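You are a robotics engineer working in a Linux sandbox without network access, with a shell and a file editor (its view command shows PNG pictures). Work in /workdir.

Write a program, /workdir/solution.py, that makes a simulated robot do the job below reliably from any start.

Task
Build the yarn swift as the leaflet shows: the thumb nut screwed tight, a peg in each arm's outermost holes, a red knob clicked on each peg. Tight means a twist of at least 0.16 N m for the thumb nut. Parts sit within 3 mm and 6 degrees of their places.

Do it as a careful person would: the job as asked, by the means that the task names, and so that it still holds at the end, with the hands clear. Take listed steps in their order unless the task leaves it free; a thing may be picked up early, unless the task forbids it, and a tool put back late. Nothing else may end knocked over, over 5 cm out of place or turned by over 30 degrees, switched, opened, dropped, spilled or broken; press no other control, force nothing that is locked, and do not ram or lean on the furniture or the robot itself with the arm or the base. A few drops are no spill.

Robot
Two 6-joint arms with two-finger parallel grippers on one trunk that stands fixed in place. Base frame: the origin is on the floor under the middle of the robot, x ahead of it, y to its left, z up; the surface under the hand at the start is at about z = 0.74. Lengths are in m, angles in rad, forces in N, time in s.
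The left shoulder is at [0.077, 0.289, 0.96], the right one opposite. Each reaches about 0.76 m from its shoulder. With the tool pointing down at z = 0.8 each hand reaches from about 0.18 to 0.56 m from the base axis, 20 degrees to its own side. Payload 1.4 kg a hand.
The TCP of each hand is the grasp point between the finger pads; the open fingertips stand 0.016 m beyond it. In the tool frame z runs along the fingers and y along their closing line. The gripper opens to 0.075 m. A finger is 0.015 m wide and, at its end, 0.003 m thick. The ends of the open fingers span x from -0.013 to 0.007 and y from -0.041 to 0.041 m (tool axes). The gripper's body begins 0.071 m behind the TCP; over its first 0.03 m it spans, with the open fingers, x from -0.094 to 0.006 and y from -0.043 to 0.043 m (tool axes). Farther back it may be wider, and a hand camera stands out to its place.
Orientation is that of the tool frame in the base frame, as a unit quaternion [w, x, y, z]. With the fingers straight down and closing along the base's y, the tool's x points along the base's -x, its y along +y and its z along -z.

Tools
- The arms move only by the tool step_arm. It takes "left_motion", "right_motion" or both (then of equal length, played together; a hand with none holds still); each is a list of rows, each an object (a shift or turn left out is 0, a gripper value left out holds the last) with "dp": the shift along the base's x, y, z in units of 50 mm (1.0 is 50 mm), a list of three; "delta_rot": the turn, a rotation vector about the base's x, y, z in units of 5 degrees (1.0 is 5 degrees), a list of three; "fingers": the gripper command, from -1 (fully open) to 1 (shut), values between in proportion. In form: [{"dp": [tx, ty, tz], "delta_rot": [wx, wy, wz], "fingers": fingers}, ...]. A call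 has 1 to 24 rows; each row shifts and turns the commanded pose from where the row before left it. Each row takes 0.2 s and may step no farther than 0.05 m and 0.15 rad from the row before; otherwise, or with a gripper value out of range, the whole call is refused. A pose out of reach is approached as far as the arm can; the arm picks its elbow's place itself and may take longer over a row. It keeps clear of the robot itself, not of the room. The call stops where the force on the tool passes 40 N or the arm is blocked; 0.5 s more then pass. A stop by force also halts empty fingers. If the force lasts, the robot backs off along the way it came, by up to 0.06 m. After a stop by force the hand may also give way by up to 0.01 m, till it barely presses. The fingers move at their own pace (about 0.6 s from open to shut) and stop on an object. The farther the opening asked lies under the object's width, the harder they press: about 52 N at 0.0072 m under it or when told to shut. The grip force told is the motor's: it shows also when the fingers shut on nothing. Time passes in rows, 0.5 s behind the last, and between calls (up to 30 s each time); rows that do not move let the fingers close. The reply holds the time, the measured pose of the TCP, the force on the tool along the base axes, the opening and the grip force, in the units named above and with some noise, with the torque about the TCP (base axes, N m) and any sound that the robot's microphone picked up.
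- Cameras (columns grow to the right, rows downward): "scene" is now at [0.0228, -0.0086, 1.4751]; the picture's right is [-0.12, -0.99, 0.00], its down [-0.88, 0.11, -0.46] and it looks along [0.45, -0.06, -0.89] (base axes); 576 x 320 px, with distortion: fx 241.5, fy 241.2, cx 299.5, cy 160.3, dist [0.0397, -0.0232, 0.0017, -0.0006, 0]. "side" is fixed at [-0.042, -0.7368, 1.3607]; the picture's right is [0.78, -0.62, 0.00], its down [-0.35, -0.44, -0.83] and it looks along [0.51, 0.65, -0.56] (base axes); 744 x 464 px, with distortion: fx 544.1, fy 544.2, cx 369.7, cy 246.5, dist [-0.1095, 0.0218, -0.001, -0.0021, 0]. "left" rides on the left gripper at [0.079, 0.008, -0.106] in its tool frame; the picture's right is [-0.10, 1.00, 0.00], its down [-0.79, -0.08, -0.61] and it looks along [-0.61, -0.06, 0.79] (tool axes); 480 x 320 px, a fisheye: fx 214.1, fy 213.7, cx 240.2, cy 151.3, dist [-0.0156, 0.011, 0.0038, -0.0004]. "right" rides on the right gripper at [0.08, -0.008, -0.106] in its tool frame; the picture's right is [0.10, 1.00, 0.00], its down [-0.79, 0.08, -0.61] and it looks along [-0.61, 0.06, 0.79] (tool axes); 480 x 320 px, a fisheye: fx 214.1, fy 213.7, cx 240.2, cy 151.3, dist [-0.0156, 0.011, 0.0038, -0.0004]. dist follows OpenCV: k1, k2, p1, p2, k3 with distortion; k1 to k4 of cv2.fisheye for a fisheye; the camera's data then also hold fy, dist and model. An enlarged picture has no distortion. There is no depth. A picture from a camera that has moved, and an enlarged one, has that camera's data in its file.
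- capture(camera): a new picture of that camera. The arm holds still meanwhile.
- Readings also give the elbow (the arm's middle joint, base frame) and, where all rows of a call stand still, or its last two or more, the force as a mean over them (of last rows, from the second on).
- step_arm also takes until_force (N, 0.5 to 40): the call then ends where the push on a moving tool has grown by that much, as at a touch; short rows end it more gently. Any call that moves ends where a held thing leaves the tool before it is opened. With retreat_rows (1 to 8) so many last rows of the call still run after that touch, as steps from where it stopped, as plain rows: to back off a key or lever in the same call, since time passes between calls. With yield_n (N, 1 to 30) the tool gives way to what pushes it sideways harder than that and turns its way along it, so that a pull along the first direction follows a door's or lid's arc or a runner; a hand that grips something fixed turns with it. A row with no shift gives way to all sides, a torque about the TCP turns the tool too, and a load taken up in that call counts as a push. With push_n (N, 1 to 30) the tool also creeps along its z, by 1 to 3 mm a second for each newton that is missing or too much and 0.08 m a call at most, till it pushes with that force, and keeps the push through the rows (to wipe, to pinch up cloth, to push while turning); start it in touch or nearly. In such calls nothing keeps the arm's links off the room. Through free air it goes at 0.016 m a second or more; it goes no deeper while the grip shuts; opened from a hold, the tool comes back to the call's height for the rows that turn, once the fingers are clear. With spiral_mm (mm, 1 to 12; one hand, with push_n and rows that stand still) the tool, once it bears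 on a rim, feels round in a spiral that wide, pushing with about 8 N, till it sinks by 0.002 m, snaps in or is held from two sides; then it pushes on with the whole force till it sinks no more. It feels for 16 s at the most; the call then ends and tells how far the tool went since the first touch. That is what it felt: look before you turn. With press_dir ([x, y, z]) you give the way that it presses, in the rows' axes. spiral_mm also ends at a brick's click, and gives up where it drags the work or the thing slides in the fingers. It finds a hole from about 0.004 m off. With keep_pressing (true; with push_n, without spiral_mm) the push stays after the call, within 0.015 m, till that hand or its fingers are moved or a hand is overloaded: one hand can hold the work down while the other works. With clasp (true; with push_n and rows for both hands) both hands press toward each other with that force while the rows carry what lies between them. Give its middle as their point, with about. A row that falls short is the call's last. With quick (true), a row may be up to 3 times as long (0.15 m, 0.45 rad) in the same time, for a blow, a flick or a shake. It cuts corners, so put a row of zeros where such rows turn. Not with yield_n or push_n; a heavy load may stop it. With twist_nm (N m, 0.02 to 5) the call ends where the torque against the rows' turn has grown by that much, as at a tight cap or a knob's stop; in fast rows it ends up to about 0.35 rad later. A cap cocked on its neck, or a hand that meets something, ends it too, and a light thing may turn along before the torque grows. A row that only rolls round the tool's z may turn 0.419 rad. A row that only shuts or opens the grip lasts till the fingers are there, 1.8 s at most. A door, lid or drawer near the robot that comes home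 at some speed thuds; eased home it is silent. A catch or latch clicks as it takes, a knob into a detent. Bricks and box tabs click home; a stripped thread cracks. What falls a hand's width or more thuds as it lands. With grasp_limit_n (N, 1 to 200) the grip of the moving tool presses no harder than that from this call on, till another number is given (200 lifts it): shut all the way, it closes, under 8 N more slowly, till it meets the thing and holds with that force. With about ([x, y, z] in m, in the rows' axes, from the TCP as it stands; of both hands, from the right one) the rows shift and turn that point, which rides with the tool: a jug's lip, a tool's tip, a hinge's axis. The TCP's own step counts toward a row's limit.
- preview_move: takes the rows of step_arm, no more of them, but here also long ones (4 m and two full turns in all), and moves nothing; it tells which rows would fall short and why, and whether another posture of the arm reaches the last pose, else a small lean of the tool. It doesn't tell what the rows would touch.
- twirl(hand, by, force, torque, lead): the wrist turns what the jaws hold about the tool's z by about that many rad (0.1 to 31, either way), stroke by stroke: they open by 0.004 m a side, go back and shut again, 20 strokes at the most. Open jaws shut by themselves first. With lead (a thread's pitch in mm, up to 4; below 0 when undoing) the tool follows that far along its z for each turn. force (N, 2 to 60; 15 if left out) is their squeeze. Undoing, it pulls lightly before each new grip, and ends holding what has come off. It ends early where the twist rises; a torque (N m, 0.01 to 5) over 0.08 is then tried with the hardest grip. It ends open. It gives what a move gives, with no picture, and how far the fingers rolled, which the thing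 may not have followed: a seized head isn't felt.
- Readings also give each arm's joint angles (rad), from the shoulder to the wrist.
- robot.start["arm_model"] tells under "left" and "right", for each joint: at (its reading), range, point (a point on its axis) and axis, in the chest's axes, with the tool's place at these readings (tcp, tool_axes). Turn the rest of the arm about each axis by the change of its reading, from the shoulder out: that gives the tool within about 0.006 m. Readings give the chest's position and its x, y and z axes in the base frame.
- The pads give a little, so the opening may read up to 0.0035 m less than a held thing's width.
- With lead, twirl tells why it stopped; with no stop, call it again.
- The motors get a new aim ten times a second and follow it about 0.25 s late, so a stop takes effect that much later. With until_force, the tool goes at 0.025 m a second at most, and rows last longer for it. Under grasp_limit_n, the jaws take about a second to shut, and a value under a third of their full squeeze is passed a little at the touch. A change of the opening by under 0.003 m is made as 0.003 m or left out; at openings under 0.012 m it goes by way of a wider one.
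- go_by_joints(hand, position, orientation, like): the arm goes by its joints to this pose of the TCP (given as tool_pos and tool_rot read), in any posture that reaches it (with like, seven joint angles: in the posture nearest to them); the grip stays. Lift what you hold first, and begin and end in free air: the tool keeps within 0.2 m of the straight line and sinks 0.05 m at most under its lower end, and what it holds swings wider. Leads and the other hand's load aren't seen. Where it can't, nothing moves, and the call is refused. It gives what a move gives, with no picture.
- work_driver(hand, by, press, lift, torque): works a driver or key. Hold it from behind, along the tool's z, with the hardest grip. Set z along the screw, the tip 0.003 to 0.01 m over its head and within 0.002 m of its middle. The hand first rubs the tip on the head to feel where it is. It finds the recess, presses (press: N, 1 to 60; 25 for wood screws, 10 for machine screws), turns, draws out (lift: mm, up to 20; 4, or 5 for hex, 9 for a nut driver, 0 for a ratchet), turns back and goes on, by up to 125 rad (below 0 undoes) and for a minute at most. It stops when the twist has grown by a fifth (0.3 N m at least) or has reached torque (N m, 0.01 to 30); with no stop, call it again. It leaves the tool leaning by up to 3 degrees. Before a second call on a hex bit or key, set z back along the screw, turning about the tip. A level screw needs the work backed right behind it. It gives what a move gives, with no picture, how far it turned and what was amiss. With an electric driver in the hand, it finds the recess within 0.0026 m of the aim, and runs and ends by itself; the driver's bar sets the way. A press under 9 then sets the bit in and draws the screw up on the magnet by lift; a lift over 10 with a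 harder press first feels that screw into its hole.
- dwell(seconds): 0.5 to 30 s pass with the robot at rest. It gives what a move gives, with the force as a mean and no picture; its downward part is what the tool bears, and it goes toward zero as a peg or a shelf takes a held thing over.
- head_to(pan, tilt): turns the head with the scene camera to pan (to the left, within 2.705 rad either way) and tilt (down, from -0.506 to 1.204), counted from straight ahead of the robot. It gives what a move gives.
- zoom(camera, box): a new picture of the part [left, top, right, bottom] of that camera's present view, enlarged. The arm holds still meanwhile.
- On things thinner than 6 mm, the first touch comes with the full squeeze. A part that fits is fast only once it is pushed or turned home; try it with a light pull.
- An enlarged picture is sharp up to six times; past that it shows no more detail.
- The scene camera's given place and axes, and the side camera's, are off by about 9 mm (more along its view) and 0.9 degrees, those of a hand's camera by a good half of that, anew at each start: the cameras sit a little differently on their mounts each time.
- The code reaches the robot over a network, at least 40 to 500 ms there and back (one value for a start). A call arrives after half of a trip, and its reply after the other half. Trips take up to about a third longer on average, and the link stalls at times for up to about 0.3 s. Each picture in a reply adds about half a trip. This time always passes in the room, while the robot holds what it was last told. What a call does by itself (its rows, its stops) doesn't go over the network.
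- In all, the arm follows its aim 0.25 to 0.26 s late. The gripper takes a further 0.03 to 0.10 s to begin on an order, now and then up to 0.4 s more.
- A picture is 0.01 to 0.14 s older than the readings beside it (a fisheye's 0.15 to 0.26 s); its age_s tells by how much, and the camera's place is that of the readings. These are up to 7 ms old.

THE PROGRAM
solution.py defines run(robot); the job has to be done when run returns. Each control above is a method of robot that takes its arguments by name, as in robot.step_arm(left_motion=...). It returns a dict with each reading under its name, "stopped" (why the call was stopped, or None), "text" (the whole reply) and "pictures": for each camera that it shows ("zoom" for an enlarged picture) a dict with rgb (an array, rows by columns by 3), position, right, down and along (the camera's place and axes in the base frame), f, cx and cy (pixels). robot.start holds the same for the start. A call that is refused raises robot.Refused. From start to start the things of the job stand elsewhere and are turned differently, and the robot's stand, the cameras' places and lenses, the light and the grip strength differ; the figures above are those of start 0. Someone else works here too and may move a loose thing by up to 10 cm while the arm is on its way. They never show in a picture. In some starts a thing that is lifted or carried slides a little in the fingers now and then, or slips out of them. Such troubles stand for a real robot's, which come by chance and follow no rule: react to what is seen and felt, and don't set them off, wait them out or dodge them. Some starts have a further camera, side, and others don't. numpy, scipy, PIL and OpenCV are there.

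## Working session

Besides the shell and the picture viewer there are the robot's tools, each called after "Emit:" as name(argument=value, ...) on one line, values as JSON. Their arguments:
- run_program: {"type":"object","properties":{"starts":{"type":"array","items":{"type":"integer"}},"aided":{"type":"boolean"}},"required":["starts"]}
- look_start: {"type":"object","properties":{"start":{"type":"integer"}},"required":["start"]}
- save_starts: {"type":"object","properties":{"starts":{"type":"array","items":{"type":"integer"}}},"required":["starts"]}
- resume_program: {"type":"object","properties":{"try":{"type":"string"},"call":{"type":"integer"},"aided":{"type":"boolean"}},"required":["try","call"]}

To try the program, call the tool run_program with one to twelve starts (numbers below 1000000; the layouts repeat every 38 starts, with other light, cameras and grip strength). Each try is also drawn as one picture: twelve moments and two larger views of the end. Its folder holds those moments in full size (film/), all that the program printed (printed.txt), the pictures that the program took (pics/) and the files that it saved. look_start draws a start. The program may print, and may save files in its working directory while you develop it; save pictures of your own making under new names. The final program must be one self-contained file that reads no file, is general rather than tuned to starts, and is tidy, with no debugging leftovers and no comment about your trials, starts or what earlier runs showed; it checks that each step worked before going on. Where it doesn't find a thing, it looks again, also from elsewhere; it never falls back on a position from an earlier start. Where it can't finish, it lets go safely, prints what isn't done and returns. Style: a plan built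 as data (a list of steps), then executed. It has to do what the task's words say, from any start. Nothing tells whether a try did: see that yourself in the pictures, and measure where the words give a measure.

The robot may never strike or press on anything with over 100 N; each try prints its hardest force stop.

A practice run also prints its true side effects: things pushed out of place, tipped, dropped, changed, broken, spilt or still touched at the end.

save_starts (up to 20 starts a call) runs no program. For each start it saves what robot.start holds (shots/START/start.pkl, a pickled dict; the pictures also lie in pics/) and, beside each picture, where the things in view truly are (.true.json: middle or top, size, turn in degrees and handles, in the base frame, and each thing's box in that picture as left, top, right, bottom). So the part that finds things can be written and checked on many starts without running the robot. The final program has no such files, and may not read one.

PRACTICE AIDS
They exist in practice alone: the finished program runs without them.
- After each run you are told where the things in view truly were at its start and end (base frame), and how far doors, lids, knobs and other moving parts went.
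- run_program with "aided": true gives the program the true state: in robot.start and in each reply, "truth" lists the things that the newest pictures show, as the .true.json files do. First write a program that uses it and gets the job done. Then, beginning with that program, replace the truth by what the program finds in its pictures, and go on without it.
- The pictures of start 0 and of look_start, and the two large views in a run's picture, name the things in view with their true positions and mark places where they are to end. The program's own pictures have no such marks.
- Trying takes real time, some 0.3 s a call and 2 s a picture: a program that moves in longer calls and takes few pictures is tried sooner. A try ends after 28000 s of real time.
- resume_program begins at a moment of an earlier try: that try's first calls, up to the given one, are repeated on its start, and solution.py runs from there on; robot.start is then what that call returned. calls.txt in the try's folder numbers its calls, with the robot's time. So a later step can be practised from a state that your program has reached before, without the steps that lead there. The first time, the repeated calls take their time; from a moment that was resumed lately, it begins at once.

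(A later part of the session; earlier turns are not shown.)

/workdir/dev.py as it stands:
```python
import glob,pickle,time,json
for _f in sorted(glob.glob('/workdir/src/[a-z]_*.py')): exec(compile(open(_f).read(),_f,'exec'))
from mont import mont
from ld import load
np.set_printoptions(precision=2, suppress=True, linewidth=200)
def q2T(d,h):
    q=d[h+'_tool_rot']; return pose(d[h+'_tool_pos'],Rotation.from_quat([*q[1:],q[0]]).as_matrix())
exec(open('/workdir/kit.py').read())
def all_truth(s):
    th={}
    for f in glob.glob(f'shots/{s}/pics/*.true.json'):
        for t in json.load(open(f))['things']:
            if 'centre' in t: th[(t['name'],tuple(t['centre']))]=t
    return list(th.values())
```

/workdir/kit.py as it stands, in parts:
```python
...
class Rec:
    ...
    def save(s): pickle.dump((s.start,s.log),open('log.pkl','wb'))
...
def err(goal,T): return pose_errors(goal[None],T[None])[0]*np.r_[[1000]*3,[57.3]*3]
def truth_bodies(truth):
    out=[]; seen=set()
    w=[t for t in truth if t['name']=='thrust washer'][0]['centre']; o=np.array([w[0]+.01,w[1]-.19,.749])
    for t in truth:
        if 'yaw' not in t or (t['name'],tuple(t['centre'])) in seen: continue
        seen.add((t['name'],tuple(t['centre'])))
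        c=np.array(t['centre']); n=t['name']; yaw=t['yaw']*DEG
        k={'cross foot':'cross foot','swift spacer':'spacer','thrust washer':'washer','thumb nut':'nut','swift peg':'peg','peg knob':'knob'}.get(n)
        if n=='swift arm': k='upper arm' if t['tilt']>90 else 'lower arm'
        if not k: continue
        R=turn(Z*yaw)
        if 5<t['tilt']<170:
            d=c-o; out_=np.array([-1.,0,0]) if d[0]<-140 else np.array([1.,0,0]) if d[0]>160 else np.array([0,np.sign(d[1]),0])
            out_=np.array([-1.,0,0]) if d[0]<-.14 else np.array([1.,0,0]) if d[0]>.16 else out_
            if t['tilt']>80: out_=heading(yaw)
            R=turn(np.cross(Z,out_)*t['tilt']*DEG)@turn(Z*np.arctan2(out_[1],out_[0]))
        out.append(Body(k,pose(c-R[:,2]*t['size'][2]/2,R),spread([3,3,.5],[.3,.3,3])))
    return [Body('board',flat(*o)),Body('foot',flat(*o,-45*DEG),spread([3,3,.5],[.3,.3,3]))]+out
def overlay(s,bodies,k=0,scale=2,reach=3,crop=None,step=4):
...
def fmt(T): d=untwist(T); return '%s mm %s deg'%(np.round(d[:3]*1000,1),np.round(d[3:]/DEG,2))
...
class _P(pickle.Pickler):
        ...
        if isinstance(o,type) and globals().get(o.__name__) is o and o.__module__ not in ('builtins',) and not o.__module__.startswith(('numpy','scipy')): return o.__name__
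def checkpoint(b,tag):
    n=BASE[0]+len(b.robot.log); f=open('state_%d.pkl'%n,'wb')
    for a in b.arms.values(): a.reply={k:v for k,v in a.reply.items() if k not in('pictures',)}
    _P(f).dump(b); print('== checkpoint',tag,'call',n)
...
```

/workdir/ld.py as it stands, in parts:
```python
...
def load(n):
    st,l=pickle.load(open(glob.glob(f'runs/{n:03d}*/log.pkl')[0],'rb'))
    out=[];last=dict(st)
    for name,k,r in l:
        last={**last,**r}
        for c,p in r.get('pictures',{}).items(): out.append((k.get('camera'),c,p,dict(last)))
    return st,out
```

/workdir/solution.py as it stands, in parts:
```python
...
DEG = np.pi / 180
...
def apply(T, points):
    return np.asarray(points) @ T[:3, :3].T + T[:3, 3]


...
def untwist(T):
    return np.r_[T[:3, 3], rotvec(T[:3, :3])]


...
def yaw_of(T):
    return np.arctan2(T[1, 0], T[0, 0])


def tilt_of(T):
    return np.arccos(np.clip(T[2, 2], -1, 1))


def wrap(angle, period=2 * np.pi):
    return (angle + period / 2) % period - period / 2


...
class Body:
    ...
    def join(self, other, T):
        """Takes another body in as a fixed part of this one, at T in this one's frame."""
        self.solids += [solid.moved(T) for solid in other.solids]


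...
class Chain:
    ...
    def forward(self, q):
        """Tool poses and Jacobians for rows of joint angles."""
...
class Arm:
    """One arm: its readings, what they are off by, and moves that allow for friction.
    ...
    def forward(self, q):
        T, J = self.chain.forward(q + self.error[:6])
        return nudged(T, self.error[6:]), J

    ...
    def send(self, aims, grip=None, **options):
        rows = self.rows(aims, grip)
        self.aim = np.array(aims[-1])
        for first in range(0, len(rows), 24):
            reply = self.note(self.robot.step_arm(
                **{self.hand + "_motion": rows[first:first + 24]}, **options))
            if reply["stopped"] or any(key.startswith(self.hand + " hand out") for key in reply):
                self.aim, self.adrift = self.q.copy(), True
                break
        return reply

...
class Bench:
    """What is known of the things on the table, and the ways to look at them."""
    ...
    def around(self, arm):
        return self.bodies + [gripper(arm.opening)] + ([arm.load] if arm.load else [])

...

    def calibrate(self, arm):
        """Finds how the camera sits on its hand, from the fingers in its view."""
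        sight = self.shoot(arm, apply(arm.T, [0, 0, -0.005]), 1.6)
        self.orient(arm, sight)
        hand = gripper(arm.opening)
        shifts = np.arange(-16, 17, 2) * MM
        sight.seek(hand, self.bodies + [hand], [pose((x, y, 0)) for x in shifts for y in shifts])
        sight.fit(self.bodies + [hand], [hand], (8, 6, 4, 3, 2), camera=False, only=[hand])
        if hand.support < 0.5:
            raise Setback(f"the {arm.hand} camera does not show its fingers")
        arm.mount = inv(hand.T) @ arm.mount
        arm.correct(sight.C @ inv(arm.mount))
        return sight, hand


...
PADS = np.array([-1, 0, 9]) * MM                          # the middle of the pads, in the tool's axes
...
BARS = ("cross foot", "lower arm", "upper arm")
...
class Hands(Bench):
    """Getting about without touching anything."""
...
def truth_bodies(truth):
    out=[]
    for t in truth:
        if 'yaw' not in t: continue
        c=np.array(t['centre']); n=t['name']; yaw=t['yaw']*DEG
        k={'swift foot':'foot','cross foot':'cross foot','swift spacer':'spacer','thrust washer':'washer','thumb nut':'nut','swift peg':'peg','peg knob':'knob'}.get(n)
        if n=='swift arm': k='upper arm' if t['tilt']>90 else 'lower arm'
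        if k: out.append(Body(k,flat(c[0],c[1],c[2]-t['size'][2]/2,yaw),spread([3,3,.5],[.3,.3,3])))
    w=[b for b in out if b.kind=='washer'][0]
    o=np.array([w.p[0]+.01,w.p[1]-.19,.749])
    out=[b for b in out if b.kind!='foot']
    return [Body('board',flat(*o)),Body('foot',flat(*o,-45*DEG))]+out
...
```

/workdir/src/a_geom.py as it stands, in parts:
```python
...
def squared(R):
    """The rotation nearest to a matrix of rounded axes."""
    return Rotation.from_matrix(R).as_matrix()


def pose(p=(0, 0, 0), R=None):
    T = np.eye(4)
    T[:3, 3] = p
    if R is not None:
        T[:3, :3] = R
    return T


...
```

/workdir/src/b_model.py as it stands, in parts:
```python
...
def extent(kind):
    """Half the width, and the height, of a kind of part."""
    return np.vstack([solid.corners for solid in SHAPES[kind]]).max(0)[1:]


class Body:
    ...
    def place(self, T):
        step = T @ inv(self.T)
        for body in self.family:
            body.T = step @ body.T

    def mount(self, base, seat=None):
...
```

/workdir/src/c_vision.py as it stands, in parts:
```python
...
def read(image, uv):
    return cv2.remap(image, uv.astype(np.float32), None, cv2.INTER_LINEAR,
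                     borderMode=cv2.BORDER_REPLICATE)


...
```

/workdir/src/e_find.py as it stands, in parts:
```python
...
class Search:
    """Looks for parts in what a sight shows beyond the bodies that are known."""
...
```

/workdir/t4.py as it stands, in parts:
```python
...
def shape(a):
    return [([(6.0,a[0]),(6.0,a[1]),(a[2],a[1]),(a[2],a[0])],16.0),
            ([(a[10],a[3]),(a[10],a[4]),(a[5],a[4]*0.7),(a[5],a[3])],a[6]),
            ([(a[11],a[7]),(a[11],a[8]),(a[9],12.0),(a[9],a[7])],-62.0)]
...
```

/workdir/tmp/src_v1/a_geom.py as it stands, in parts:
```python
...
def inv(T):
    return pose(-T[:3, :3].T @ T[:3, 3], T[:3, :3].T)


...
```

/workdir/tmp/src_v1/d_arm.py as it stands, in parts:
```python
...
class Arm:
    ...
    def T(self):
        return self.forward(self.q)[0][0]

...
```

View /workdir/start0/pics/000_scene.png

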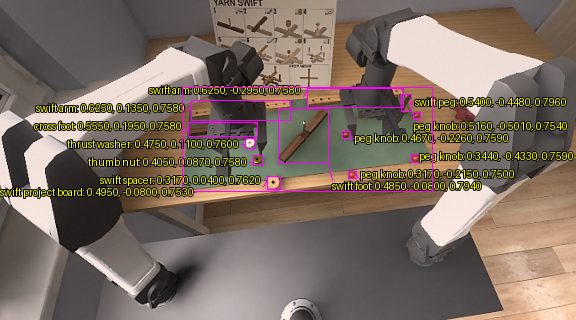

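View /workdir/start0/pics/000_side.png

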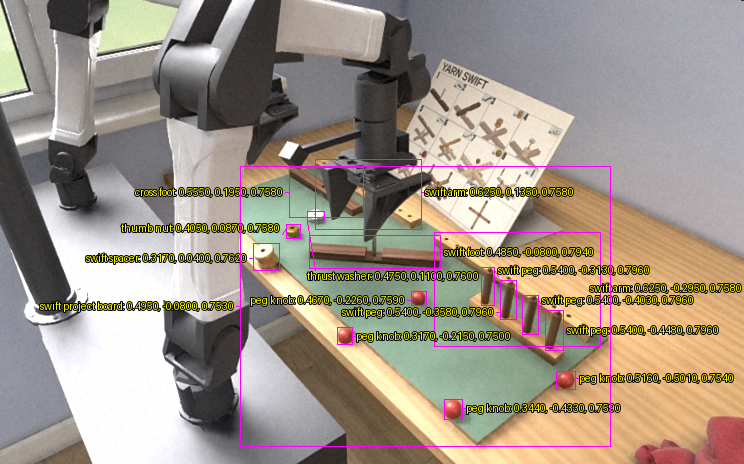

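```bash
cd /workdir && python3 - <<'E'
import re
p='src/b_model.py'; s=open(p).read()
s=s.replace('''        step = T @ inv(self.T)
        for body in self.family:
            body.T = step @ body.T
''','''        seats = [rider.seat for rider in self.riders]
        self.T = pose(T[:3, 3], squared(T[:3, :3]))
        for rider, seat in zip(self.riders, seats):
            rider.place(self.T @ seat)
''')
open(p,'w').write(s)
p='kit.py'; s=open(p).read()
i=s.index('def checkpoint')
s=s[:i]+'''def checkpoint(b,tag,extra=None):
    n=BASE[0]+len(b.robot.log); f=open('state_%d.pkl'%n,'wb')
    _P(f).dump((b,extra)); print('== checkpoint',tag,'call',n)
BASE=[0]
def restore(r,run,n):
    import glob
    class U(pickle.Unpickler):
        def persistent_load(s,i): return r if i=='ROBOT' else globals()[i]
    BASE[0]=n; return U(open(glob.glob('/workdir/runs/%s/state_%d.pkl'%(run,n))[0],'rb')).load()
'''
open(p,'w').write(s)
E
export OMP_NUM_THREADS=1 OPENBLAS_NUM_THREADS=1; (timeout 550 python3 t7.py 15 0 1 2 3 4 5 6 7 8 > tmp/t7a.txt 2>&1 &) ; timeout 550 python3 t7.py 9 10 11 12 13 14 16 17 18 19 > tmp/t7b.txt 2>&1; sleep 5; cat tmp/t7a.txt tmp/t7b.txt
```

```text
15 [0.39 0.02 0.75] []
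   cross foot[c3.5 l pitch 0 along 28 roll 0] yaw 45 spacer[c2.6 r pitch 20 along 0 roll 0] washer[c2.2 l pitch 12 along 0 roll 0] lower arm[c7.7 l pitch 8 along 25 roll 0] yaw -45 upper arm[c4.0 r pitch 16 along 28 roll 0] yaw 45 nut[c3.6 l pitch 4 along 0 roll 0] stroke l 225 pitch 0 peg[c2.0 r pitch 12 along 0 roll 0] peg[c2.1 r pitch 4 along 0 roll 0] peg[c3.5 r pitch 28 along 0 roll 0] peg[c4.7 r pitch 36 along 0 roll 0] knob[c2.1 r pitch 12 along 0 roll 0] knob[c2.2 r pitch 4 along 0 roll 0] knob[c3.3 l pitch 20 along 0 roll 0] TURN -90 knob[c3.4 r pitch -4 along 0 roll 0] TURN 89 16s
0 [ 0.48 -0.08  0.75] []
   foot[c13.4 r pitch 8 along 37 roll 5] -> [-42.  -0.] 75 cross foot[c5.6 l pitch 16 along -38 roll 5] yaw 120 spacer[c2.6 l pitch 4 along 0 roll 0] -> [ 54. 160.] -14 spacer[c3.4 l pitch 20 along 0 roll 0] washer[c2.9 l pitch 28 along 0 roll 0] lower arm[c14.4 l pitch 25 along -24 roll 13] yaw 135 upper arm[c6.4 r pitch 8 along 28 roll 14] yaw -135 nut[c2.5 r pitch 20 along 0 roll 0] stroke r 225 pitch 0 TURN -15 peg[c2.4 r pitch 20 along 0 roll 0] peg[c2.6 r pitch 12 along 0 roll 0] peg[c3.1 r pitch 28 along 0 roll 0] peg[c3.9 r pitch 36 along 0 roll 0] knob[c4.6 r pitch 28 along 0 roll 0] -> [-101.  136.] 75 knob[c2.1 r pitch 4 along 0 roll 0] knob[c2.3 r pitch 12 along 0 roll 0] TURN 90 knob[c2.4 r pitch 4 along 0 roll 0] TURN 90 knob[c2.8 r pitch -4 along 0 roll 0] TURN -90 22s
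1 [ 0.43 -0.08  0.75] []
   foot[c9.7 r pitch 0 along 37 roll 0] -> [-42.  -0.] 14 cross foot[c4.8 l pitch -8 along 28 roll 0] yaw 59 spacer[c3.2 r pitch 20 along 0 roll 0] -> [ 95. -20.] 59 spacer[c2.8 l pitch 20 along 0 roll 0] washer[c2.5 l pitch 20 along 0 roll 0] lower arm[c9.6 l pitch 24 along 24 roll 4] yaw 135 upper arm[c4.1 r pitch 8 along 28 roll -5] yaw -135 nut[c2.2 r pitch 12 along 0 roll 0] stroke r 239 pitch 0 TURN 14 peg[c2.1 r pitch 12 along 0 roll 0] peg[c2.2 r pitch 20 along 0 roll 0] peg[c2.9 r pitch 4 along 0 roll 0] peg[c3.4 r pitch 28 along 0 roll 0] knob[c5.8 r pitch -28 along 0 roll 0] -> [ 85. -60.] 45 knob[c2.2 r pitch 12 along 0 roll 0] knob[c2.6 r pitch 12 along 0 roll 0] knob[c2.7 r pitch -4 along 0 roll 0] TURN 45 knob[c2.8 r pitch 4 along 0 roll 0] -> [ -50. -111.] 84 TURN -45 knob[c4.4 r pitch 36 along 0 roll 0] 26s
2 [0.43 0.02 0.75] []
   foot[c10.7 l pitch 16 along -38 roll 0] -> [-28.  28.] 14 cross foot[c3.7 l pitch 0 along 28 roll 0] yaw 59 spacer[c2.1 l pitch 12 along 0 roll 0] washer[c2.0 l pitch 12 along 0 roll 0] lower arm[c9.6 l pitch 8 along 25 roll 4] yaw 135 upper arm[c5.2 r pitch 24 along 27 roll -5] yaw -135 nut[c3.0 l pitch 12 along 0 roll 0] stroke l 225 pitch 0 TURN 14 peg[c2.1 r pitch 12 along 0 roll 0] peg[c2.4 r pitch 20 along 0 roll 0] peg[c3.4 r pitch 28 along 0 roll 0] TURN 90 peg[c3.4 r pitch 28 along 0 roll 0] knob[c2.5 r pitch 4 along 0 roll 0] knob[c3.6 r pitch 12 along 0 roll 0] knob[c5.2 r pitch 28 along 0 roll 0] FAIL no hand can take the knob TURN -90 13s
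3 [ 0.48 -0.13  0.75] []
   foot[c12.7 r pitch 8 along 37 roll 0] -> [-42.   0.] 75 cross foot[c6.2 l pitch 24 along -38 roll 5] yaw 120 spacer[c2.4 r pitch 20 along 0 roll 0] washer[c3.0 r pitch 20 along 0 roll 0] lower arm[c15.0 l pitch 25 along -44 roll 13] yaw 135 upper arm[c6.2 r pitch 8 along 28 roll -14] yaw -135 nut[c3.8 l pitch 28 along 0 roll 0] stroke r 225 pitch 0 TURN -15 peg[c2.4 r pitch 20 along 0 roll 0] peg[c2.8 r pitch 20 along 0 roll 0] peg[c3.3 r pitch 12 along 0 roll 0] peg[c3.7 r pitch 36 along 0 roll 0] knob[c2.1 r pitch 12 along 0 roll 0] knob[c2.5 r pitch 12 along 0 roll 0] knob[c2.9 r pitch 28 along 0 roll 0] knob[c3.9 r pitch 36 along 0 roll 0] TURN 89 18s
4 [ 0.39 -0.13  0.75] []
   foot[c9.1 r pitch 0 along 37 roll 0] -> [-14.  28.] 14 cross foot[c4.6 l pitch -8 along 28 roll 0] yaw 59 spacer[c2.2 r pitch 12 along 0 roll 0] washer[c2.2 r pitch 12 along 0 roll 0] lower arm[c8.2 l pitch 24 along 24 roll 4] yaw 120 upper arm[c3.4 r pitch 8 along 28 roll 0] yaw -150 nut[c2.5 r pitch 20 along 0 roll 0] stroke r 239 pitch 0 TURN 29 peg[c2.0 r pitch 12 along 0 roll 0] peg[c2.1 r pitch 12 along 0 roll 0] peg[c3.0 r pitch 28 along 0 roll 0] peg[c3.2 r pitch -4 along 0 roll 0] knob[c2.3 r pitch 12 along 0 roll 0] knob[c2.4 r pitch 12 along 0 roll 0] knob[c3.1 r pitch -4 along 0 roll 0] TURN 90 knob[c4.0 r pitch 4 along 0 roll 0] TURN -89 15s
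5 [ 0.43 -0.13  0.75] []
   foot[c10.4 r pitch 8 along 37 roll 0] -> [-28.  28.] 59 cross foot[c5.2 l pitch 16 along -38 roll 0] yaw 105 spacer[c2.4 r pitch 20 along 0 roll 0] washer[c2.4 r pitch 20 along 0 roll 0] lower arm[c10.5 l pitch 24 along -24 roll 4] yaw 135 upper arm[c4.2 r pitch 8 along 28 roll 5] yaw -135 nut[c3.0 r pitch -4 along 0 roll 0] stroke r 239 pitch 0 TURN -30 peg[c2.3 r pitch 12 along 0 roll 0] peg[c2.4 r pitch 12 along 0 roll 0] peg[c2.9 r pitch 28 along 0 roll 0] peg[c2.9 r pitch 28 along 0 roll 0] knob[c2.1 r pitch 4 along 0 roll 0] knob[c2.2 r pitch 4 along 0 roll 0] knob[c4.3 r pitch 28 along 0 roll 0] knob[c4.3 r pitch 28 along 0 roll 0] TURN -90 17s
6 [0.43 0.02 0.75] []
Traceback (most recent call last):
  File "/workdir/t7.py", line 24, in <module>
    try: action(b,*a)
         ~~~~~~^^^^^^
  File "/workdir/src/i_plan.py", line 144, in tighten
    self.screw(self.built("nut")[0])
               ~~~~~~~~~~~~~~~~~^^^
IndexError: list index out of range
9 [ 0.39 -0.03  0.75] []
   cross foot[c3.8 l pitch 0 along 27 roll 0] yaw 45 spacer[c2.4 l pitch 12 along 0 roll 0] washer[c2.3 l pitch 12 along 0 roll 0] lower arm[c7.7 l pitch 16 along 25 roll 0] yaw -30 upper arm[c3.7 r pitch 8 along 28 roll 0] yaw 59 nut[c2.9 l pitch 12 along 0 roll 0] stroke r 225 pitch 0 TURN -15 peg[c2.0 r pitch 12 along 0 roll 0] peg[c2.2 r pitch 4 along 0 roll 0] peg[c2.8 r pitch 20 along 0 roll 0] peg[c4.2 r pitch 36 along 0 roll 0] knob[c2.4 r pitch 12 along 0 roll 0] knob[c2.4 r pitch 4 along 0 roll 0] knob[c3.6 r pitch 20 along 0 roll 0] knob[c4.3 l pitch 36 along 0 roll 0] 15s
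10 [ 0.48 -0.03  0.75] []
   foot[c14.5 l pitch 16 along -38 roll 0] -> [-42.  -0.] 29 cross foot[c5.2 l pitch -8 along 27 roll -5] yaw 74 spacer[c2.4 l pitch 20 along 0 roll 0] washer[c2.4 l pitch 20 along 0 roll 0] lower arm[c13.8 l pitch 25 along 24 roll 13] yaw 135 upper arm[c6.6 r pitch 16 along 28 roll -14] yaw -135 nut[c2.4 r pitch 12 along 0 roll 0] stroke r 225 pitch 6 TURN 29 peg[c2.5 r pitch 20 along 0 roll 0] peg[c2.6 r pitch 12 along 0 roll 0] peg[c2.9 r pitch 28 along 0 roll 0] peg[c6.6 r pitch 44 along 0 roll 0] knob[c2.1 r pitch 4 along 0 roll 0] knob[c2.9 r pitch 20 along 0 roll 0] knob[c3.8 r pitch 28 along 0 roll 0] TURN 90 knob[c3.1 r pitch 20 along 0 roll 0] TURN -89 18s
11 [ 0.39 -0.08  0.75] []
   cross foot[c4.7 l pitch 0 along 27 roll 0] yaw 45 spacer[c7.0 l pitch -36 along 0 roll 0] -> [122. 150.] -90 spacer[c2.9 l pitch 20 along 0 roll 0] washer[c2.5 r pitch 20 along 0 roll 0] lower arm[c8.1 l pitch 24 along 24 roll 0] yaw -45 upper arm[c3.6 r pitch 8 along 28 roll 0] yaw 45 nut[c2.8 r pitch 20 along 0 roll 0] stroke r 239 pitch 0 peg[c2.0 r pitch 12 along 0 roll 0] peg[c2.4 r pitch 20 along 0 roll 0] peg[c2.5 r pitch 4 along 0 roll 0] peg[c3.4 r pitch 28 along 0 roll 0] FAIL no hand can take the knob FAIL no hand can take the knob FAIL no hand can take the knob FAIL no hand can take the knob 41s
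12 [0.43 0.07 0.75] []
   foot[c8.7 l pitch 8 along 37 roll 0] -> [-28.  14.] 0 cross foot[c3.6 l pitch 0 along 28 roll 0] yaw 45 spacer[c2.5 l pitch 4 along 0 roll 0] washer[c2.0 l pitch 12 along 0 roll 0] lower arm[c9.8 l pitch 8 along 25 roll 4] yaw -45 upper arm[c5.7 r pitch 24 along 28 roll -5] yaw 45 nut[c2.9 l pitch 4 along 0 roll 0] stroke l 239 pitch 0 peg[c2.1 r pitch 12 along 0 roll 0] peg[c2.3 r pitch 20 along 0 roll 0] peg[c6.4 l pitch 44 along 0 roll 0] peg[c6.7 r pitch 44 along 0 roll 0] knob[c2.2 r pitch 12 along 0 roll 0] knob[c2.7 r pitch 12 along 0 roll 0] FAIL no hand can take the knob FAIL no hand can take the knob 17s
13 [0.48 0.07 0.75] []
   foot[c12.1 l pitch 16 along -38 roll 0] -> [-42.   0.] 14 cross foot[c4.3 l pitch 0 along 27 roll 5] yaw 59 spacer[c2.3 l pitch 12 along 0 roll 0] washer[c2.1 l pitch 12 along 0 roll 0] lower arm[c14.3 l pitch 16 along 24 roll 13] yaw 135 upper arm[c7.9 r pitch 16 along -38 roll -14] yaw -135 nut[c2.1 l pitch 12 along 0 roll 0] stroke l 225 pitch 0 TURN 14 peg[c2.4 r pitch 12 along 0 roll 0] peg[c2.9 r pitch 28 along 0 roll 0] peg[c4.0 r pitch 36 along 0 roll 0] TURN -90 peg[c2.9 r pitch 28 along 0 roll 0] TURN 45 knob[c4.1 l pitch 20 along 0 roll 0] -> [  47. -160.] -45 TURN -45 knob[c2.2 l pitch 12 along 0 roll 0] knob[c3.5 r pitch 28 along 0 roll 0] knob[c5.1 r pitch 36 along 0 roll 0] TURN 45 knob[c4.3 r pitch 28 along 0 roll 0] -> [-186. -115.] -41 TURN -45 knob[c3.7 l pitch 28 along 0 roll 0] TURN -89 29s
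14 [ 0.43 -0.08  0.75] []
   foot[c10.0 r pitch 0 along 37 roll 0] -> [-42.  -0.] -29 cross foot[c4.9 l pitch -8 along 28 roll 0] yaw -165 spacer[c4.2 l pitch -20 along 0 roll 0] -> [87. -2.] 29 spacer[c2.8 l pitch 20 along 0 roll 0] washer[c2.5 l pitch 20 along 0 roll 0] lower arm[c9.6 l pitch 24 along 24 roll 4] yaw 135 upper arm[c4.1 r pitch 8 along 28 roll -5] yaw -135 nut[c2.7 l pitch 20 along 0 roll 0] stroke r 239 pitch 0 TURN -29 peg[c2.2 r pitch 12 along 0 roll 0] peg[c2.4 r pitch 12 along 0 roll 0] peg[c2.9 r pitch 20 along 0 roll 0] peg[c3.0 r pitch 28 along 0 roll 0] knob[c6.7 r pitch -36 along 0 roll 0] -> [83.  7.] 59 knob[c2.1 r pitch 4 along 0 roll 0] knob[c2.2 r pitch 4 along 0 roll 0] knob[c4.3 r pitch 28 along 0 roll 0] TURN 45 knob[c2.8 r pitch 4 along 0 roll 0] -> [ 75. -91.] -88 TURN -44 knob[c3.6 r pitch 28 along 0 roll 0] 28s
16 [ 0.48 -0.08  0.75] []
   foot[c14.7 r pitch 8 along 37 roll 5] -> [-28. -28.] 75 cross foot[c6.2 l pitch 24 along -38 roll 5] yaw 120 spacer[c2.3 r pitch 20 along 0 roll 0] washer[c3.3 l pitch 28 along 0 roll 0] lower arm[c14.8 l pitch 25 along -24 roll 13] yaw 135 upper arm[c6.4 r pitch 8 along 28 roll 14] yaw -135 TURN 45 nut[c2.6 l pitch 4 along 0 roll 0] -> [ 24. 179.] -15 nut[c3.8 r pitch 28 along 0 roll 0] stroke r 225 pitch 0 TURN 29 peg[c2.3 r pitch 20 along 0 roll 0] peg[c2.7 r pitch 12 along 0 roll 0] peg[c3.0 r pitch 28 along 0 roll 0] peg[c3.9 r pitch 36 along 0 roll 0] knob[c4.9 r pitch 28 along 0 roll 0] -> [-170.   95.] 45 knob[c2.1 r pitch 12 along 0 roll 0] knob[c2.2 r pitch 4 along 0 roll 0] knob[c3.8 r pitch 28 along 0 roll 0] TURN -90 knob[c2.5 r pitch 4 along 0 roll 0] TURN -90 22s
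17 [0.48 0.02 0.75] []
   foot[c13.6 l pitch 16 along -38 roll 0] -> [-28.  28.] 0 cross foot[c4.6 l pitch 0 along 27 roll 5] yaw 45 spacer[c3.3 l pitch 4 along 0 roll 0] -> [ 47. 273.] 15 spacer[c2.4 l pitch 12 along 0 roll 0] washer[c2.2 l pitch 12 along 0 roll 0] lower arm[c14.3 l pitch 16 along 25 roll 13] yaw -45 upper arm[c7.7 r pitch 25 along 27 roll -14] yaw 45 nut[c2.6 l pitch 12 along 0 roll 0] stroke l 225 pitch 6 peg[c2.4 r pitch 20 along 0 roll 0] peg[c2.5 r pitch 20 along 0 roll 0] peg[c6.4 r pitch 44 along 0 roll 0] TURN -90 peg[c2.5 r pitch 20 along 0 roll 0] knob[c3.6 r pitch -4 along 0 roll 0] -> [45. 66.] 15 knob[c2.2 r pitch 12 along 0 roll 0] knob[c2.9 r pitch 20 along 0 roll 0] TURN 90 knob[c2.5 r pitch 12 along 0 roll 0] TURN 180 knob[c4.3 r pitch 12 along 0 roll 0] 24s
18 [ 0.39 -0.03  0.75] []
   cross foot[c3.8 l pitch 0 along 27 roll 0] yaw 45 spacer[c2.5 l pitch 12 along 0 roll 0] washer[c2.3 l pitch 12 along 0 roll 0] lower arm[c7.7 l pitch 16 along 25 roll 0] yaw -30 upper arm[c3.7 r pitch 8 along 28 roll 0] yaw 59 nut[c2.9 l pitch 12 along 0 roll 0] stroke r 225 pitch 0 TURN -15 peg[c2.0 r pitch 12 along 0 roll 0] peg[c2.2 r pitch 4 along 0 roll 0] peg[c2.8 r pitch 20 along 0 roll 0] peg[c4.2 r pitch 36 along 0 roll 0] knob[c2.5 r pitch 4 along 0 roll 0] knob[c2.5 r pitch 12 along 0 roll 0] knob[c4.4 r pitch 36 along 0 roll 0] TURN 45 knob[c3.2 r pitch 4 along 0 roll 0] -> [ -90. -113.] -4 TURN -45 knob[c4.9 r pitch 36 along 0 roll 0] 18s
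19 [ 0.34 -0.08  0.75] []
   foot[c8.8 r pitch 0 along 37 roll 0] -> [28. 28.] 29 cross foot[c3.8 l pitch 8 along 27 roll 0] yaw 74 spacer[c4.7 l pitch -20 along 0 roll 0] washer[c2.3 r pitch 12 along 0 roll 0] lower arm[c7.6 l pitch 8 along -25 roll 0] yaw 135 upper arm[c3.3 r pitch 8 along 28 roll 0] yaw -135 TURN 45 nut[c4.7 l pitch -20 along 0 roll 0] -> [187. 204.] -31 nut[c2.4 l pitch 12 along 0 roll 0] stroke r 239 pitch 0 TURN -15 peg[c2.1 r pitch 12 along 0 roll 0] peg[c2.3 r pitch 12 along 0 roll 0] peg[c2.6 r pitch -4 along 0 roll 0] peg[c3.8 r pitch 28 along 0 roll 0] FAIL no hand can take the knob FAIL no hand can take the knob FAIL no hand can take the knob FAIL no hand can take the knob 46s
```

```bash
cd /workdir && cat > w.py <<'E'
import traceback,os
NAMES={'foot':'swift foot','cross foot':'cross foot','spacer':'swift spacer','washer':'thrust washer','nut':'thumb nut','peg':'swift peg','knob':'peg knob','lower arm':'swift arm','upper arm':'swift arm'}
DEPTH=[0]; REC=[None]; T00=time.time()
def ncall(): return BASE[0]+len(REC[0].log)
def say(*a): print('%4d'%ncall(),' '*DEPTH[0]+' '.join(str(x) for x in a))
def brief(x):
    if isinstance(x,Arm): return x.hand
    if isinstance(x,Body): return '%s@%s'%(x.kind,np.round(x.p*1000).astype(int).tolist())
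    if isinstance(x,Plan):
        if x.cost==np.inf: return 'NOPLAN'
        if x.stance is None: return 'put c%.1f'%x.cost
        G=inv(x.stance)@x.at; z=G[:3,2]
        return '<c%.1f %s %s pitch %d along %d roll %d tilt %d>'%(x.cost,x.arm.hand,brief(x.part),round(np.degrees(np.arctan2(z[0],-z[2]))),apply(G,PADS)[0]*1000,np.degrees(np.arcsin(G[2,1])),tilt_of(x.part.T)/DEG)
    if isinstance(x,(float,np.floating)): return '%.3f'%x
    if isinstance(x,(bool,int,str,np.bool_)): return str(x)
    return ''
def traced(cls,name,result=False):
    f=getattr(cls,name)
    def g(s,*a,**k):
        say(name,*[brief(x) for x in a]); DEPTH[0]+=1
        try: out=f(s,*a,**k)
        finally: DEPTH[0]-=1
        if result: say(' ->',name,brief(out))
        return out
    setattr(cls,name,g)
for n in 'take push_arms slide_down press_peg press_knob'.split(): traced(Fitter,n,True)
for n in 'let_go set_down put_aside relocate turn_arms line_up insert screw'.split(): traced(Fitter,n)
for n in 'survey view_from'.split(): traced(Hands,n)
for n in 'inspect forget'.split(): traced(Bench,n)
for n in 'recover give_up'.split(): traced(Builder,n)
def terr(body,arm):
    tru=[r.get('truth') for n,k,r in REC[0].log[-2:] if r.get('truth')]
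    T=arm.T@body.T if body.carried else body.T
    h=0.09 if body.kind=='foot' else extent(body.kind)[1]
    c=apply(T,Z*h/2); ts=[t for x in tru for t in x if t['name']==NAMES.get(body.kind) and 'centre' in t]
    if not ts: return ''
    t=min(ts,key=lambda t:np.linalg.norm(t['centre']-c)); s='E%s'%np.round((c-t['centre'])*1000).astype(int).tolist()
    if body.kind in BARS and 'yaw' in t: s+='y%.0f'%(wrap(yaw_of(T)-t['yaw']*DEG,np.pi)/DEG)
    if 'tilt' in t: s+='t%.0f/%.0f'%(tilt_of(T)/DEG,min(t['tilt'],180-t['tilt']))
    return s.replace(' ','')
def short(v): return '['+' '.join('%.1f'%x for x in v).replace('-0.0','0').replace('0.0','0')+']' if np.abs(v).max()<9.95 else '['+' '.join('%.0f'%x for x in v)+']'
def shown(sight,bodies):
    if not OVERLAYS: return
    ims=[overlay(sight,bodies,k,1,step=4) for k in range(len(sight.views))]
    H=max(i.shape[0] for i in ims); im=np.hstack([np.pad(i,((0,H-i.shape[0]),(0,0),(0,0))) for i in ims])
    Image.fromarray(im).save('o%04d.jpg'%ncall(),quality=90)
_look=Bench.look
def _look2(b,arm,close=None,free=(),wide=False):
    old=[x.T.copy() for x in free]; T0=arm.T; keep=[]; sh=b.shoot
    if STATES: pre=io.BytesIO(); _P(pre).dump((b,(arm,close,list(free),wide)))
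    b.shoot=lambda *a,**k:(keep.append(sh(*a,**k)),keep[-1])[1]
    try: return _look(b,arm,close,free,wide)
    finally:
        del b.shoot
        if STATES: open('look%04d.pkl'%ncall(),'wb').write(pre.getvalue())
        if keep:
            shown(keep[0],b.around(arm))
            say('look',short(err(arm.T,T0)),'board %.2f'%b.bodies[0].support,*['| %s %s %.2f/%d %s'%(x.kind,short(untwist(inv(o)@x.T)*np.r_[[1000]*3,[57.3]*3]),x.support,x.seen,terr(x,arm)) for x,o in zip(free,old)])
Bench.look=_look2
_cal=Bench.calibrate
def _cal2(b,arm):
    m=arm.mount; s=_cal(b,arm); shown(s,b.around(arm)); say('calibrate',arm.hand,fmt(inv(m)@arm.mount),'off',short(err(arm.T,arm.reading))); return s
Bench.calibrate=_cal2
_ov=Bench.overview
def _ov2(b):
    s=_ov(b); shown(s,b.around()); return s
Bench.overview=_ov2
_find=Search.find
def _find2(s,kinds,sure=0.55):
    out=_find(s,kinds,sure)
    if kinds: say('find',sure,*['| %s t%d %.2f %s'%(brief(x),tilt_of(x.T)/DEG,x.support,terr(x,None)) for x in out],'MISSING' if len(out)<len(kinds) else '')
    return out
Search.find=_find2
_send=Arm.send
def _send2(a,aims,grip=None,**k):
    n=len(REC[0].log)
    try: return _send(a,aims,grip,**k)
    finally:
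        for _,kk,r in REC[0].log[n:]:
            odd={x:r[x] for x in r if x=='heard' or (x=='stopped' and r[x]) or 'hand out' in x}
            if odd: say('!!',a.hand,str(odd)[:200])
        if grip is not None and len(aims)==1: say('grip',brief(float(grip)),'->%.4f'%a.opening)
Arm.send=_send2
_follow=Arm.follow
def _follow2(a,path,grip=None,free=True,push=0.0,**k):
    r=_follow(a,path,grip,free,push,**k)
    if not free: say('push' if push else 'soft',push or '','short of goal',short(err(a.forward(path[-1])[0][0],a.T)),'F',short(np.array(r[a.hand+'_force'])),'tz %.2f'%a.twist,'open %.4f'%a.opening)
    return r
Arm.follow=_follow2
_trim=Arm.trim
def _trim2(a,goal,point,slack,rounds=6):
    n=ncall(); e0=err(goal@pose(point),a.T@pose(point)); out=_trim(a,goal,point,slack,rounds)
    say('trim',ncall()-n,'x',short(e0),'->',short(err(goal@pose(point),a.T@pose(point))),'left %.1f'%out); return out
Arm.trim=_trim2
_travel=Hands.travel
def _travel2(b,arm,goal,grip=None):
    _travel(b,arm,goal,grip); say('travel',arm.hand,np.round(goal[:3,3]*1000).astype(int).tolist(),'off',short(err(goal,arm.T)))
Hands.travel=_travel2
class Stop(BaseException): pass
_run=run
def run(robot):
    global Builder
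    r=REC[0]=Rec(robot); made=Builder
    if RESUME:
        b,_=restore(r,*RESUME); factory=lambda r:b
    else: factory=made
    done=[0]
    for k,(name,action,*a) in enumerate(PLAN):
        def step(b,*a,action=action,name=name,k=k):
            globals()['Builder']=made
            if ncall()>done[0]:
                done[0]=ncall(); checkpoint(b,'real %.0fs'%(time.time()-T00))
            if k>=UNTIL or ncall()>MAXCALLS: raise Stop()
            n=ncall(); action(b,*a)
            if ncall()>n: print('#### done:',name,ncall()-n,'calls')
        PLAN[k]=(name,step,*a)
    done[0]=BASE[0]; Builder=factory
    global TRIES; TRIES=min(TRIES,MAXTRIES)
    try: _run(r)
    except Stop: print('stopped')
    except Exception: traceback.print_exc(file=sys.stdout)
    finally:
        for n,k,x in r.log:
            for p in x.get('pictures',{}).values(): p['rgb']=cv2.imencode('.png',np.asarray(p['rgb']))[1] if SAVEPICS else None
        r.save(); print('total calls',ncall(),'real %.0fs'%(time.time()-T00))
import sys
E
cat > mk.py <<'E'
"""python3 mk.py -> final solution.py ; python3 mk.py w [NAME=value ...] -> with dev wrapper"""
import sys,glob
s=''.join(open(f).read() for f in sorted(glob.glob('/workdir/src/[a-z]_*.py')))
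if len(sys.argv)>1:
    s+='\n\n'+open('/workdir/kit.py').read()+'\nRESUME=None;UNTIL=99;MAXCALLS=2500;MAXTRIES=9;OVERLAYS=1;STATES=1;SAVEPICS=1\n'+'\n'.join(sys.argv[2:])+'\n'+open('/workdir/w.py').read()
    if sys.argv[1]!='w': s+=open(sys.argv[1]).read()
open('/workdir/solution.py','w').write(s)
compile(s,'solution.py','exec')
E
python3 mk.py w MAXTRIES=2 && echo ok
```

```text
ok
```

Emit:
run_program(starts=[15], aided=true)

```text
start 15: the program ran to its end; ended at 274 s after 191 calls; force stops 0; side effects: none; picture: runs/028_start15/film.png
truly, at the start (base frame, m): cross foot middle [0.455, 0.295, 0.758], turned -88.0 degrees; swift spacer middle [0.236, 0.201, 0.766], turned 20.0 degrees; thrust washer middle [0.375, 0.21, 0.76], turned -90.0 degrees; swift arm middle [0.525, 0.235, 0.758], turned -90.0 degrees; swift arm middle [0.525, -0.195, 0.758], turned -90.0 degrees; swift peg middle [0.44, -0.212, 0.796], turned -90.0 degrees; swift peg middle [0.44, -0.257, 0.796], turned -90.0 degrees; swift peg middle [0.44, -0.302, 0.796], turned -90.0 degrees; swift peg middle [0.44, -0.347, 0.796], turned -90.0 degrees; thumb nut middle [0.254, 0.266, 0.758], turned 10.0 degrees; peg knob middle [0.479, -0.308, 0.759], turned -159.0 degrees; peg knob middle [0.442, -0.151, 0.759], turned 90.0 degrees; peg knob middle [0.243, 0.061, 0.759], turned 115.0 degrees; peg knob middle [0.327, -0.133, 0.759], turned -34.0 degrees; swift foot middle [0.385, 0.02, 0.794], turned -45.0 degrees; swift project board middle [0.395, 0.02, 0.753], turned -90.0 degrees
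truly, at the end (base frame, m): cross foot middle [0.389, 0.024, 0.758], turned -135.0 degrees; swift spacer middle [0.39, 0.024, 0.784], turned -13.0 degrees; thrust washer middle [0.397, 0.259, 0.752], turned -92.0 degrees; swift arm middle [0.525, 0.235, 0.758], turned -90.0 degrees; swift arm middle [0.525, -0.195, 0.758], turned -90.0 degrees; swift peg middle [0.44, -0.212, 0.796], turned -90.0 degrees; swift peg middle [0.44, -0.257, 0.796], turned -90.0 degrees; swift peg middle [0.44, -0.302, 0.796], turned -90.0 degrees; swift peg middle [0.44, -0.347, 0.796], turned -90.0 degrees; thumb nut middle [0.254, 0.266, 0.758], turned 10.0 degrees; peg knob middle [0.479, -0.308, 0.759], turned -159.0 degrees; peg knob middle [0.442, -0.151, 0.759], turned 90.0 degrees; peg knob middle [0.243, 0.061, 0.759], turned 115.0 degrees; peg knob middle [0.327, -0.133, 0.759], turned -34.0 degrees; red jumper middle [0.433, -0.649, 0.767], its own corners (two of the hem, then the upper outer ends) [[0.442, -0.556, 0.745], [0.486, -0.761, 0.742], [0.423, -0.67, 0.741], [0.411, -0.657, 0.741]], the middle of its top edge [0.505, -0.673, 0.742], 15% lying open; swift foot middle [0.39, 0.024, 0.794], turned -45.0 degrees
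0.1 0 0 0 0] 0.54/61 E[5,-1,0]y-0t0/0
 164   trim 6 x [0.4 1.3 0.7 -1.2 -1.1 -2.1] -> [-0.1 -0.2 0.1 -1.6 -1.1 -0.7] left 1.6
 165   look [-0.4 0.1 -0.2 0 0 0.1] board 0.87 | washer [0 0 0 0 0 0] 0.73/66 E[5,-2,1]t1/1 | foot [0.1 -0.2 0 0 0 0] 0.58/64 E[5,-1,0]y-0t0/0
 171   trim 6 x [0.4 -0.1 0.3 -1.6 -1.1 -0.8] -> [-0.3 0 -0.2 -1.6 -0.9 -0.2] left 1.6
 172  soft  short of goal [-0.6 1.4 -2.5 0.3 0.4 0.1] F [-3.5 2.7 0.5] tz -0.01 open 0.0323
 172  slide_down left  
 173   soft  short of goal [-0.2 0.5 0.6 -0.1 0 0.2] F [4.1 -3.1 0.3] tz 0.07 open 0.0323
 174   soft  short of goal [-0.4 0.6 -8.0 -0.3 -0.1 0] F [1.3 -2.2 8.8] tz 0.00 open 0.0323
 175   push 7 short of goal [0.8 0 0.2 -0.2 -0.1 0.1] F [-3.4 3.0 6.6] tz 0.00 open 0.0323
 176   soft  short of goal [-0.5 0.3 -1.4 0.1 0.1 0] F [-3.5 2.3 0.7] tz 0.03 open 0.0323
 176   -> slide_down False
the washer did not go in; once more
 177  soft  short of goal [-1.5 1.8 1.1 0.4 0.1 0.2] F [-0.3 -0.2 -2.8] tz 0.00 open 0.0323
put the washer on the bolt: the washer does not go in
 177 recover
 178  soft  short of goal [0.6 1.1 0.7 -0.2 0.1 0.1] F [1.8 -1.1 -0.2] tz -0.01 open 0.0323
== checkpoint real 297s call 179
 179 put_aside left
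 179  set_down left 
 180   travel left [402, 258, 796] off [1.2 -0.6 0.1 -0.7 0.1 0]
 182   look [2.3 -1.6 -0.7 -1.0 -0.1 -0.4] board 0.53 | washer [0.3 0 -0.1 -0.1 0.1 0] 0.95/110 E[7,-1,1]t12/12
 183   soft  short of goal [-0.5 1.2 -2.4 0.2 -0.2 0] F [1.3 0.2 6.2] tz -0.05 open 0.0323
 183   let_go left 0.050
 184    grip 0.045 ->0.0453
 185   inspect left washer@[403, 257, 749]
 187    look [0 0.7 -1.0 0.2 -0.1 0.1] board 0.61 | washer [0.6 0.4 0 0 0 0.3] 0.89/108 E[7,-2,0]t0/0
 187 relocate washer@[404, 257, 749]
put the washer on the bolt: no hand can take the washer
 187 recover
 188  soft  short of goal [-0.4 0 0.1 0 0.1 0] F [0.3 -0.6 -0.9] tz -0.02 open 0.0453
 189  grip 0.059 ->0.0594
 190 give_up
 191  travel left [250, 360, 1020] off [-1.2 2.2 -1.2 -0.5 1.1 -0.1]
Not done: put the washer on the bolt; put the arm with its notch up on the bolt; lap the other arm over it; put the thumb nut on the bolt; screw the thumb nut tight; push peg 1 into an outermost hole; push peg 2 into an outermost hole; push peg 3 into an outermost hole; push peg 4 into an outermost hole; click knob 1 onto a peg; click knob 2 onto a peg; click knob 3 onto a peg; click knob 4 onto a peg; turn the arms into line with the feet; take the hands away and check the swift
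total calls 191 real 319s
```

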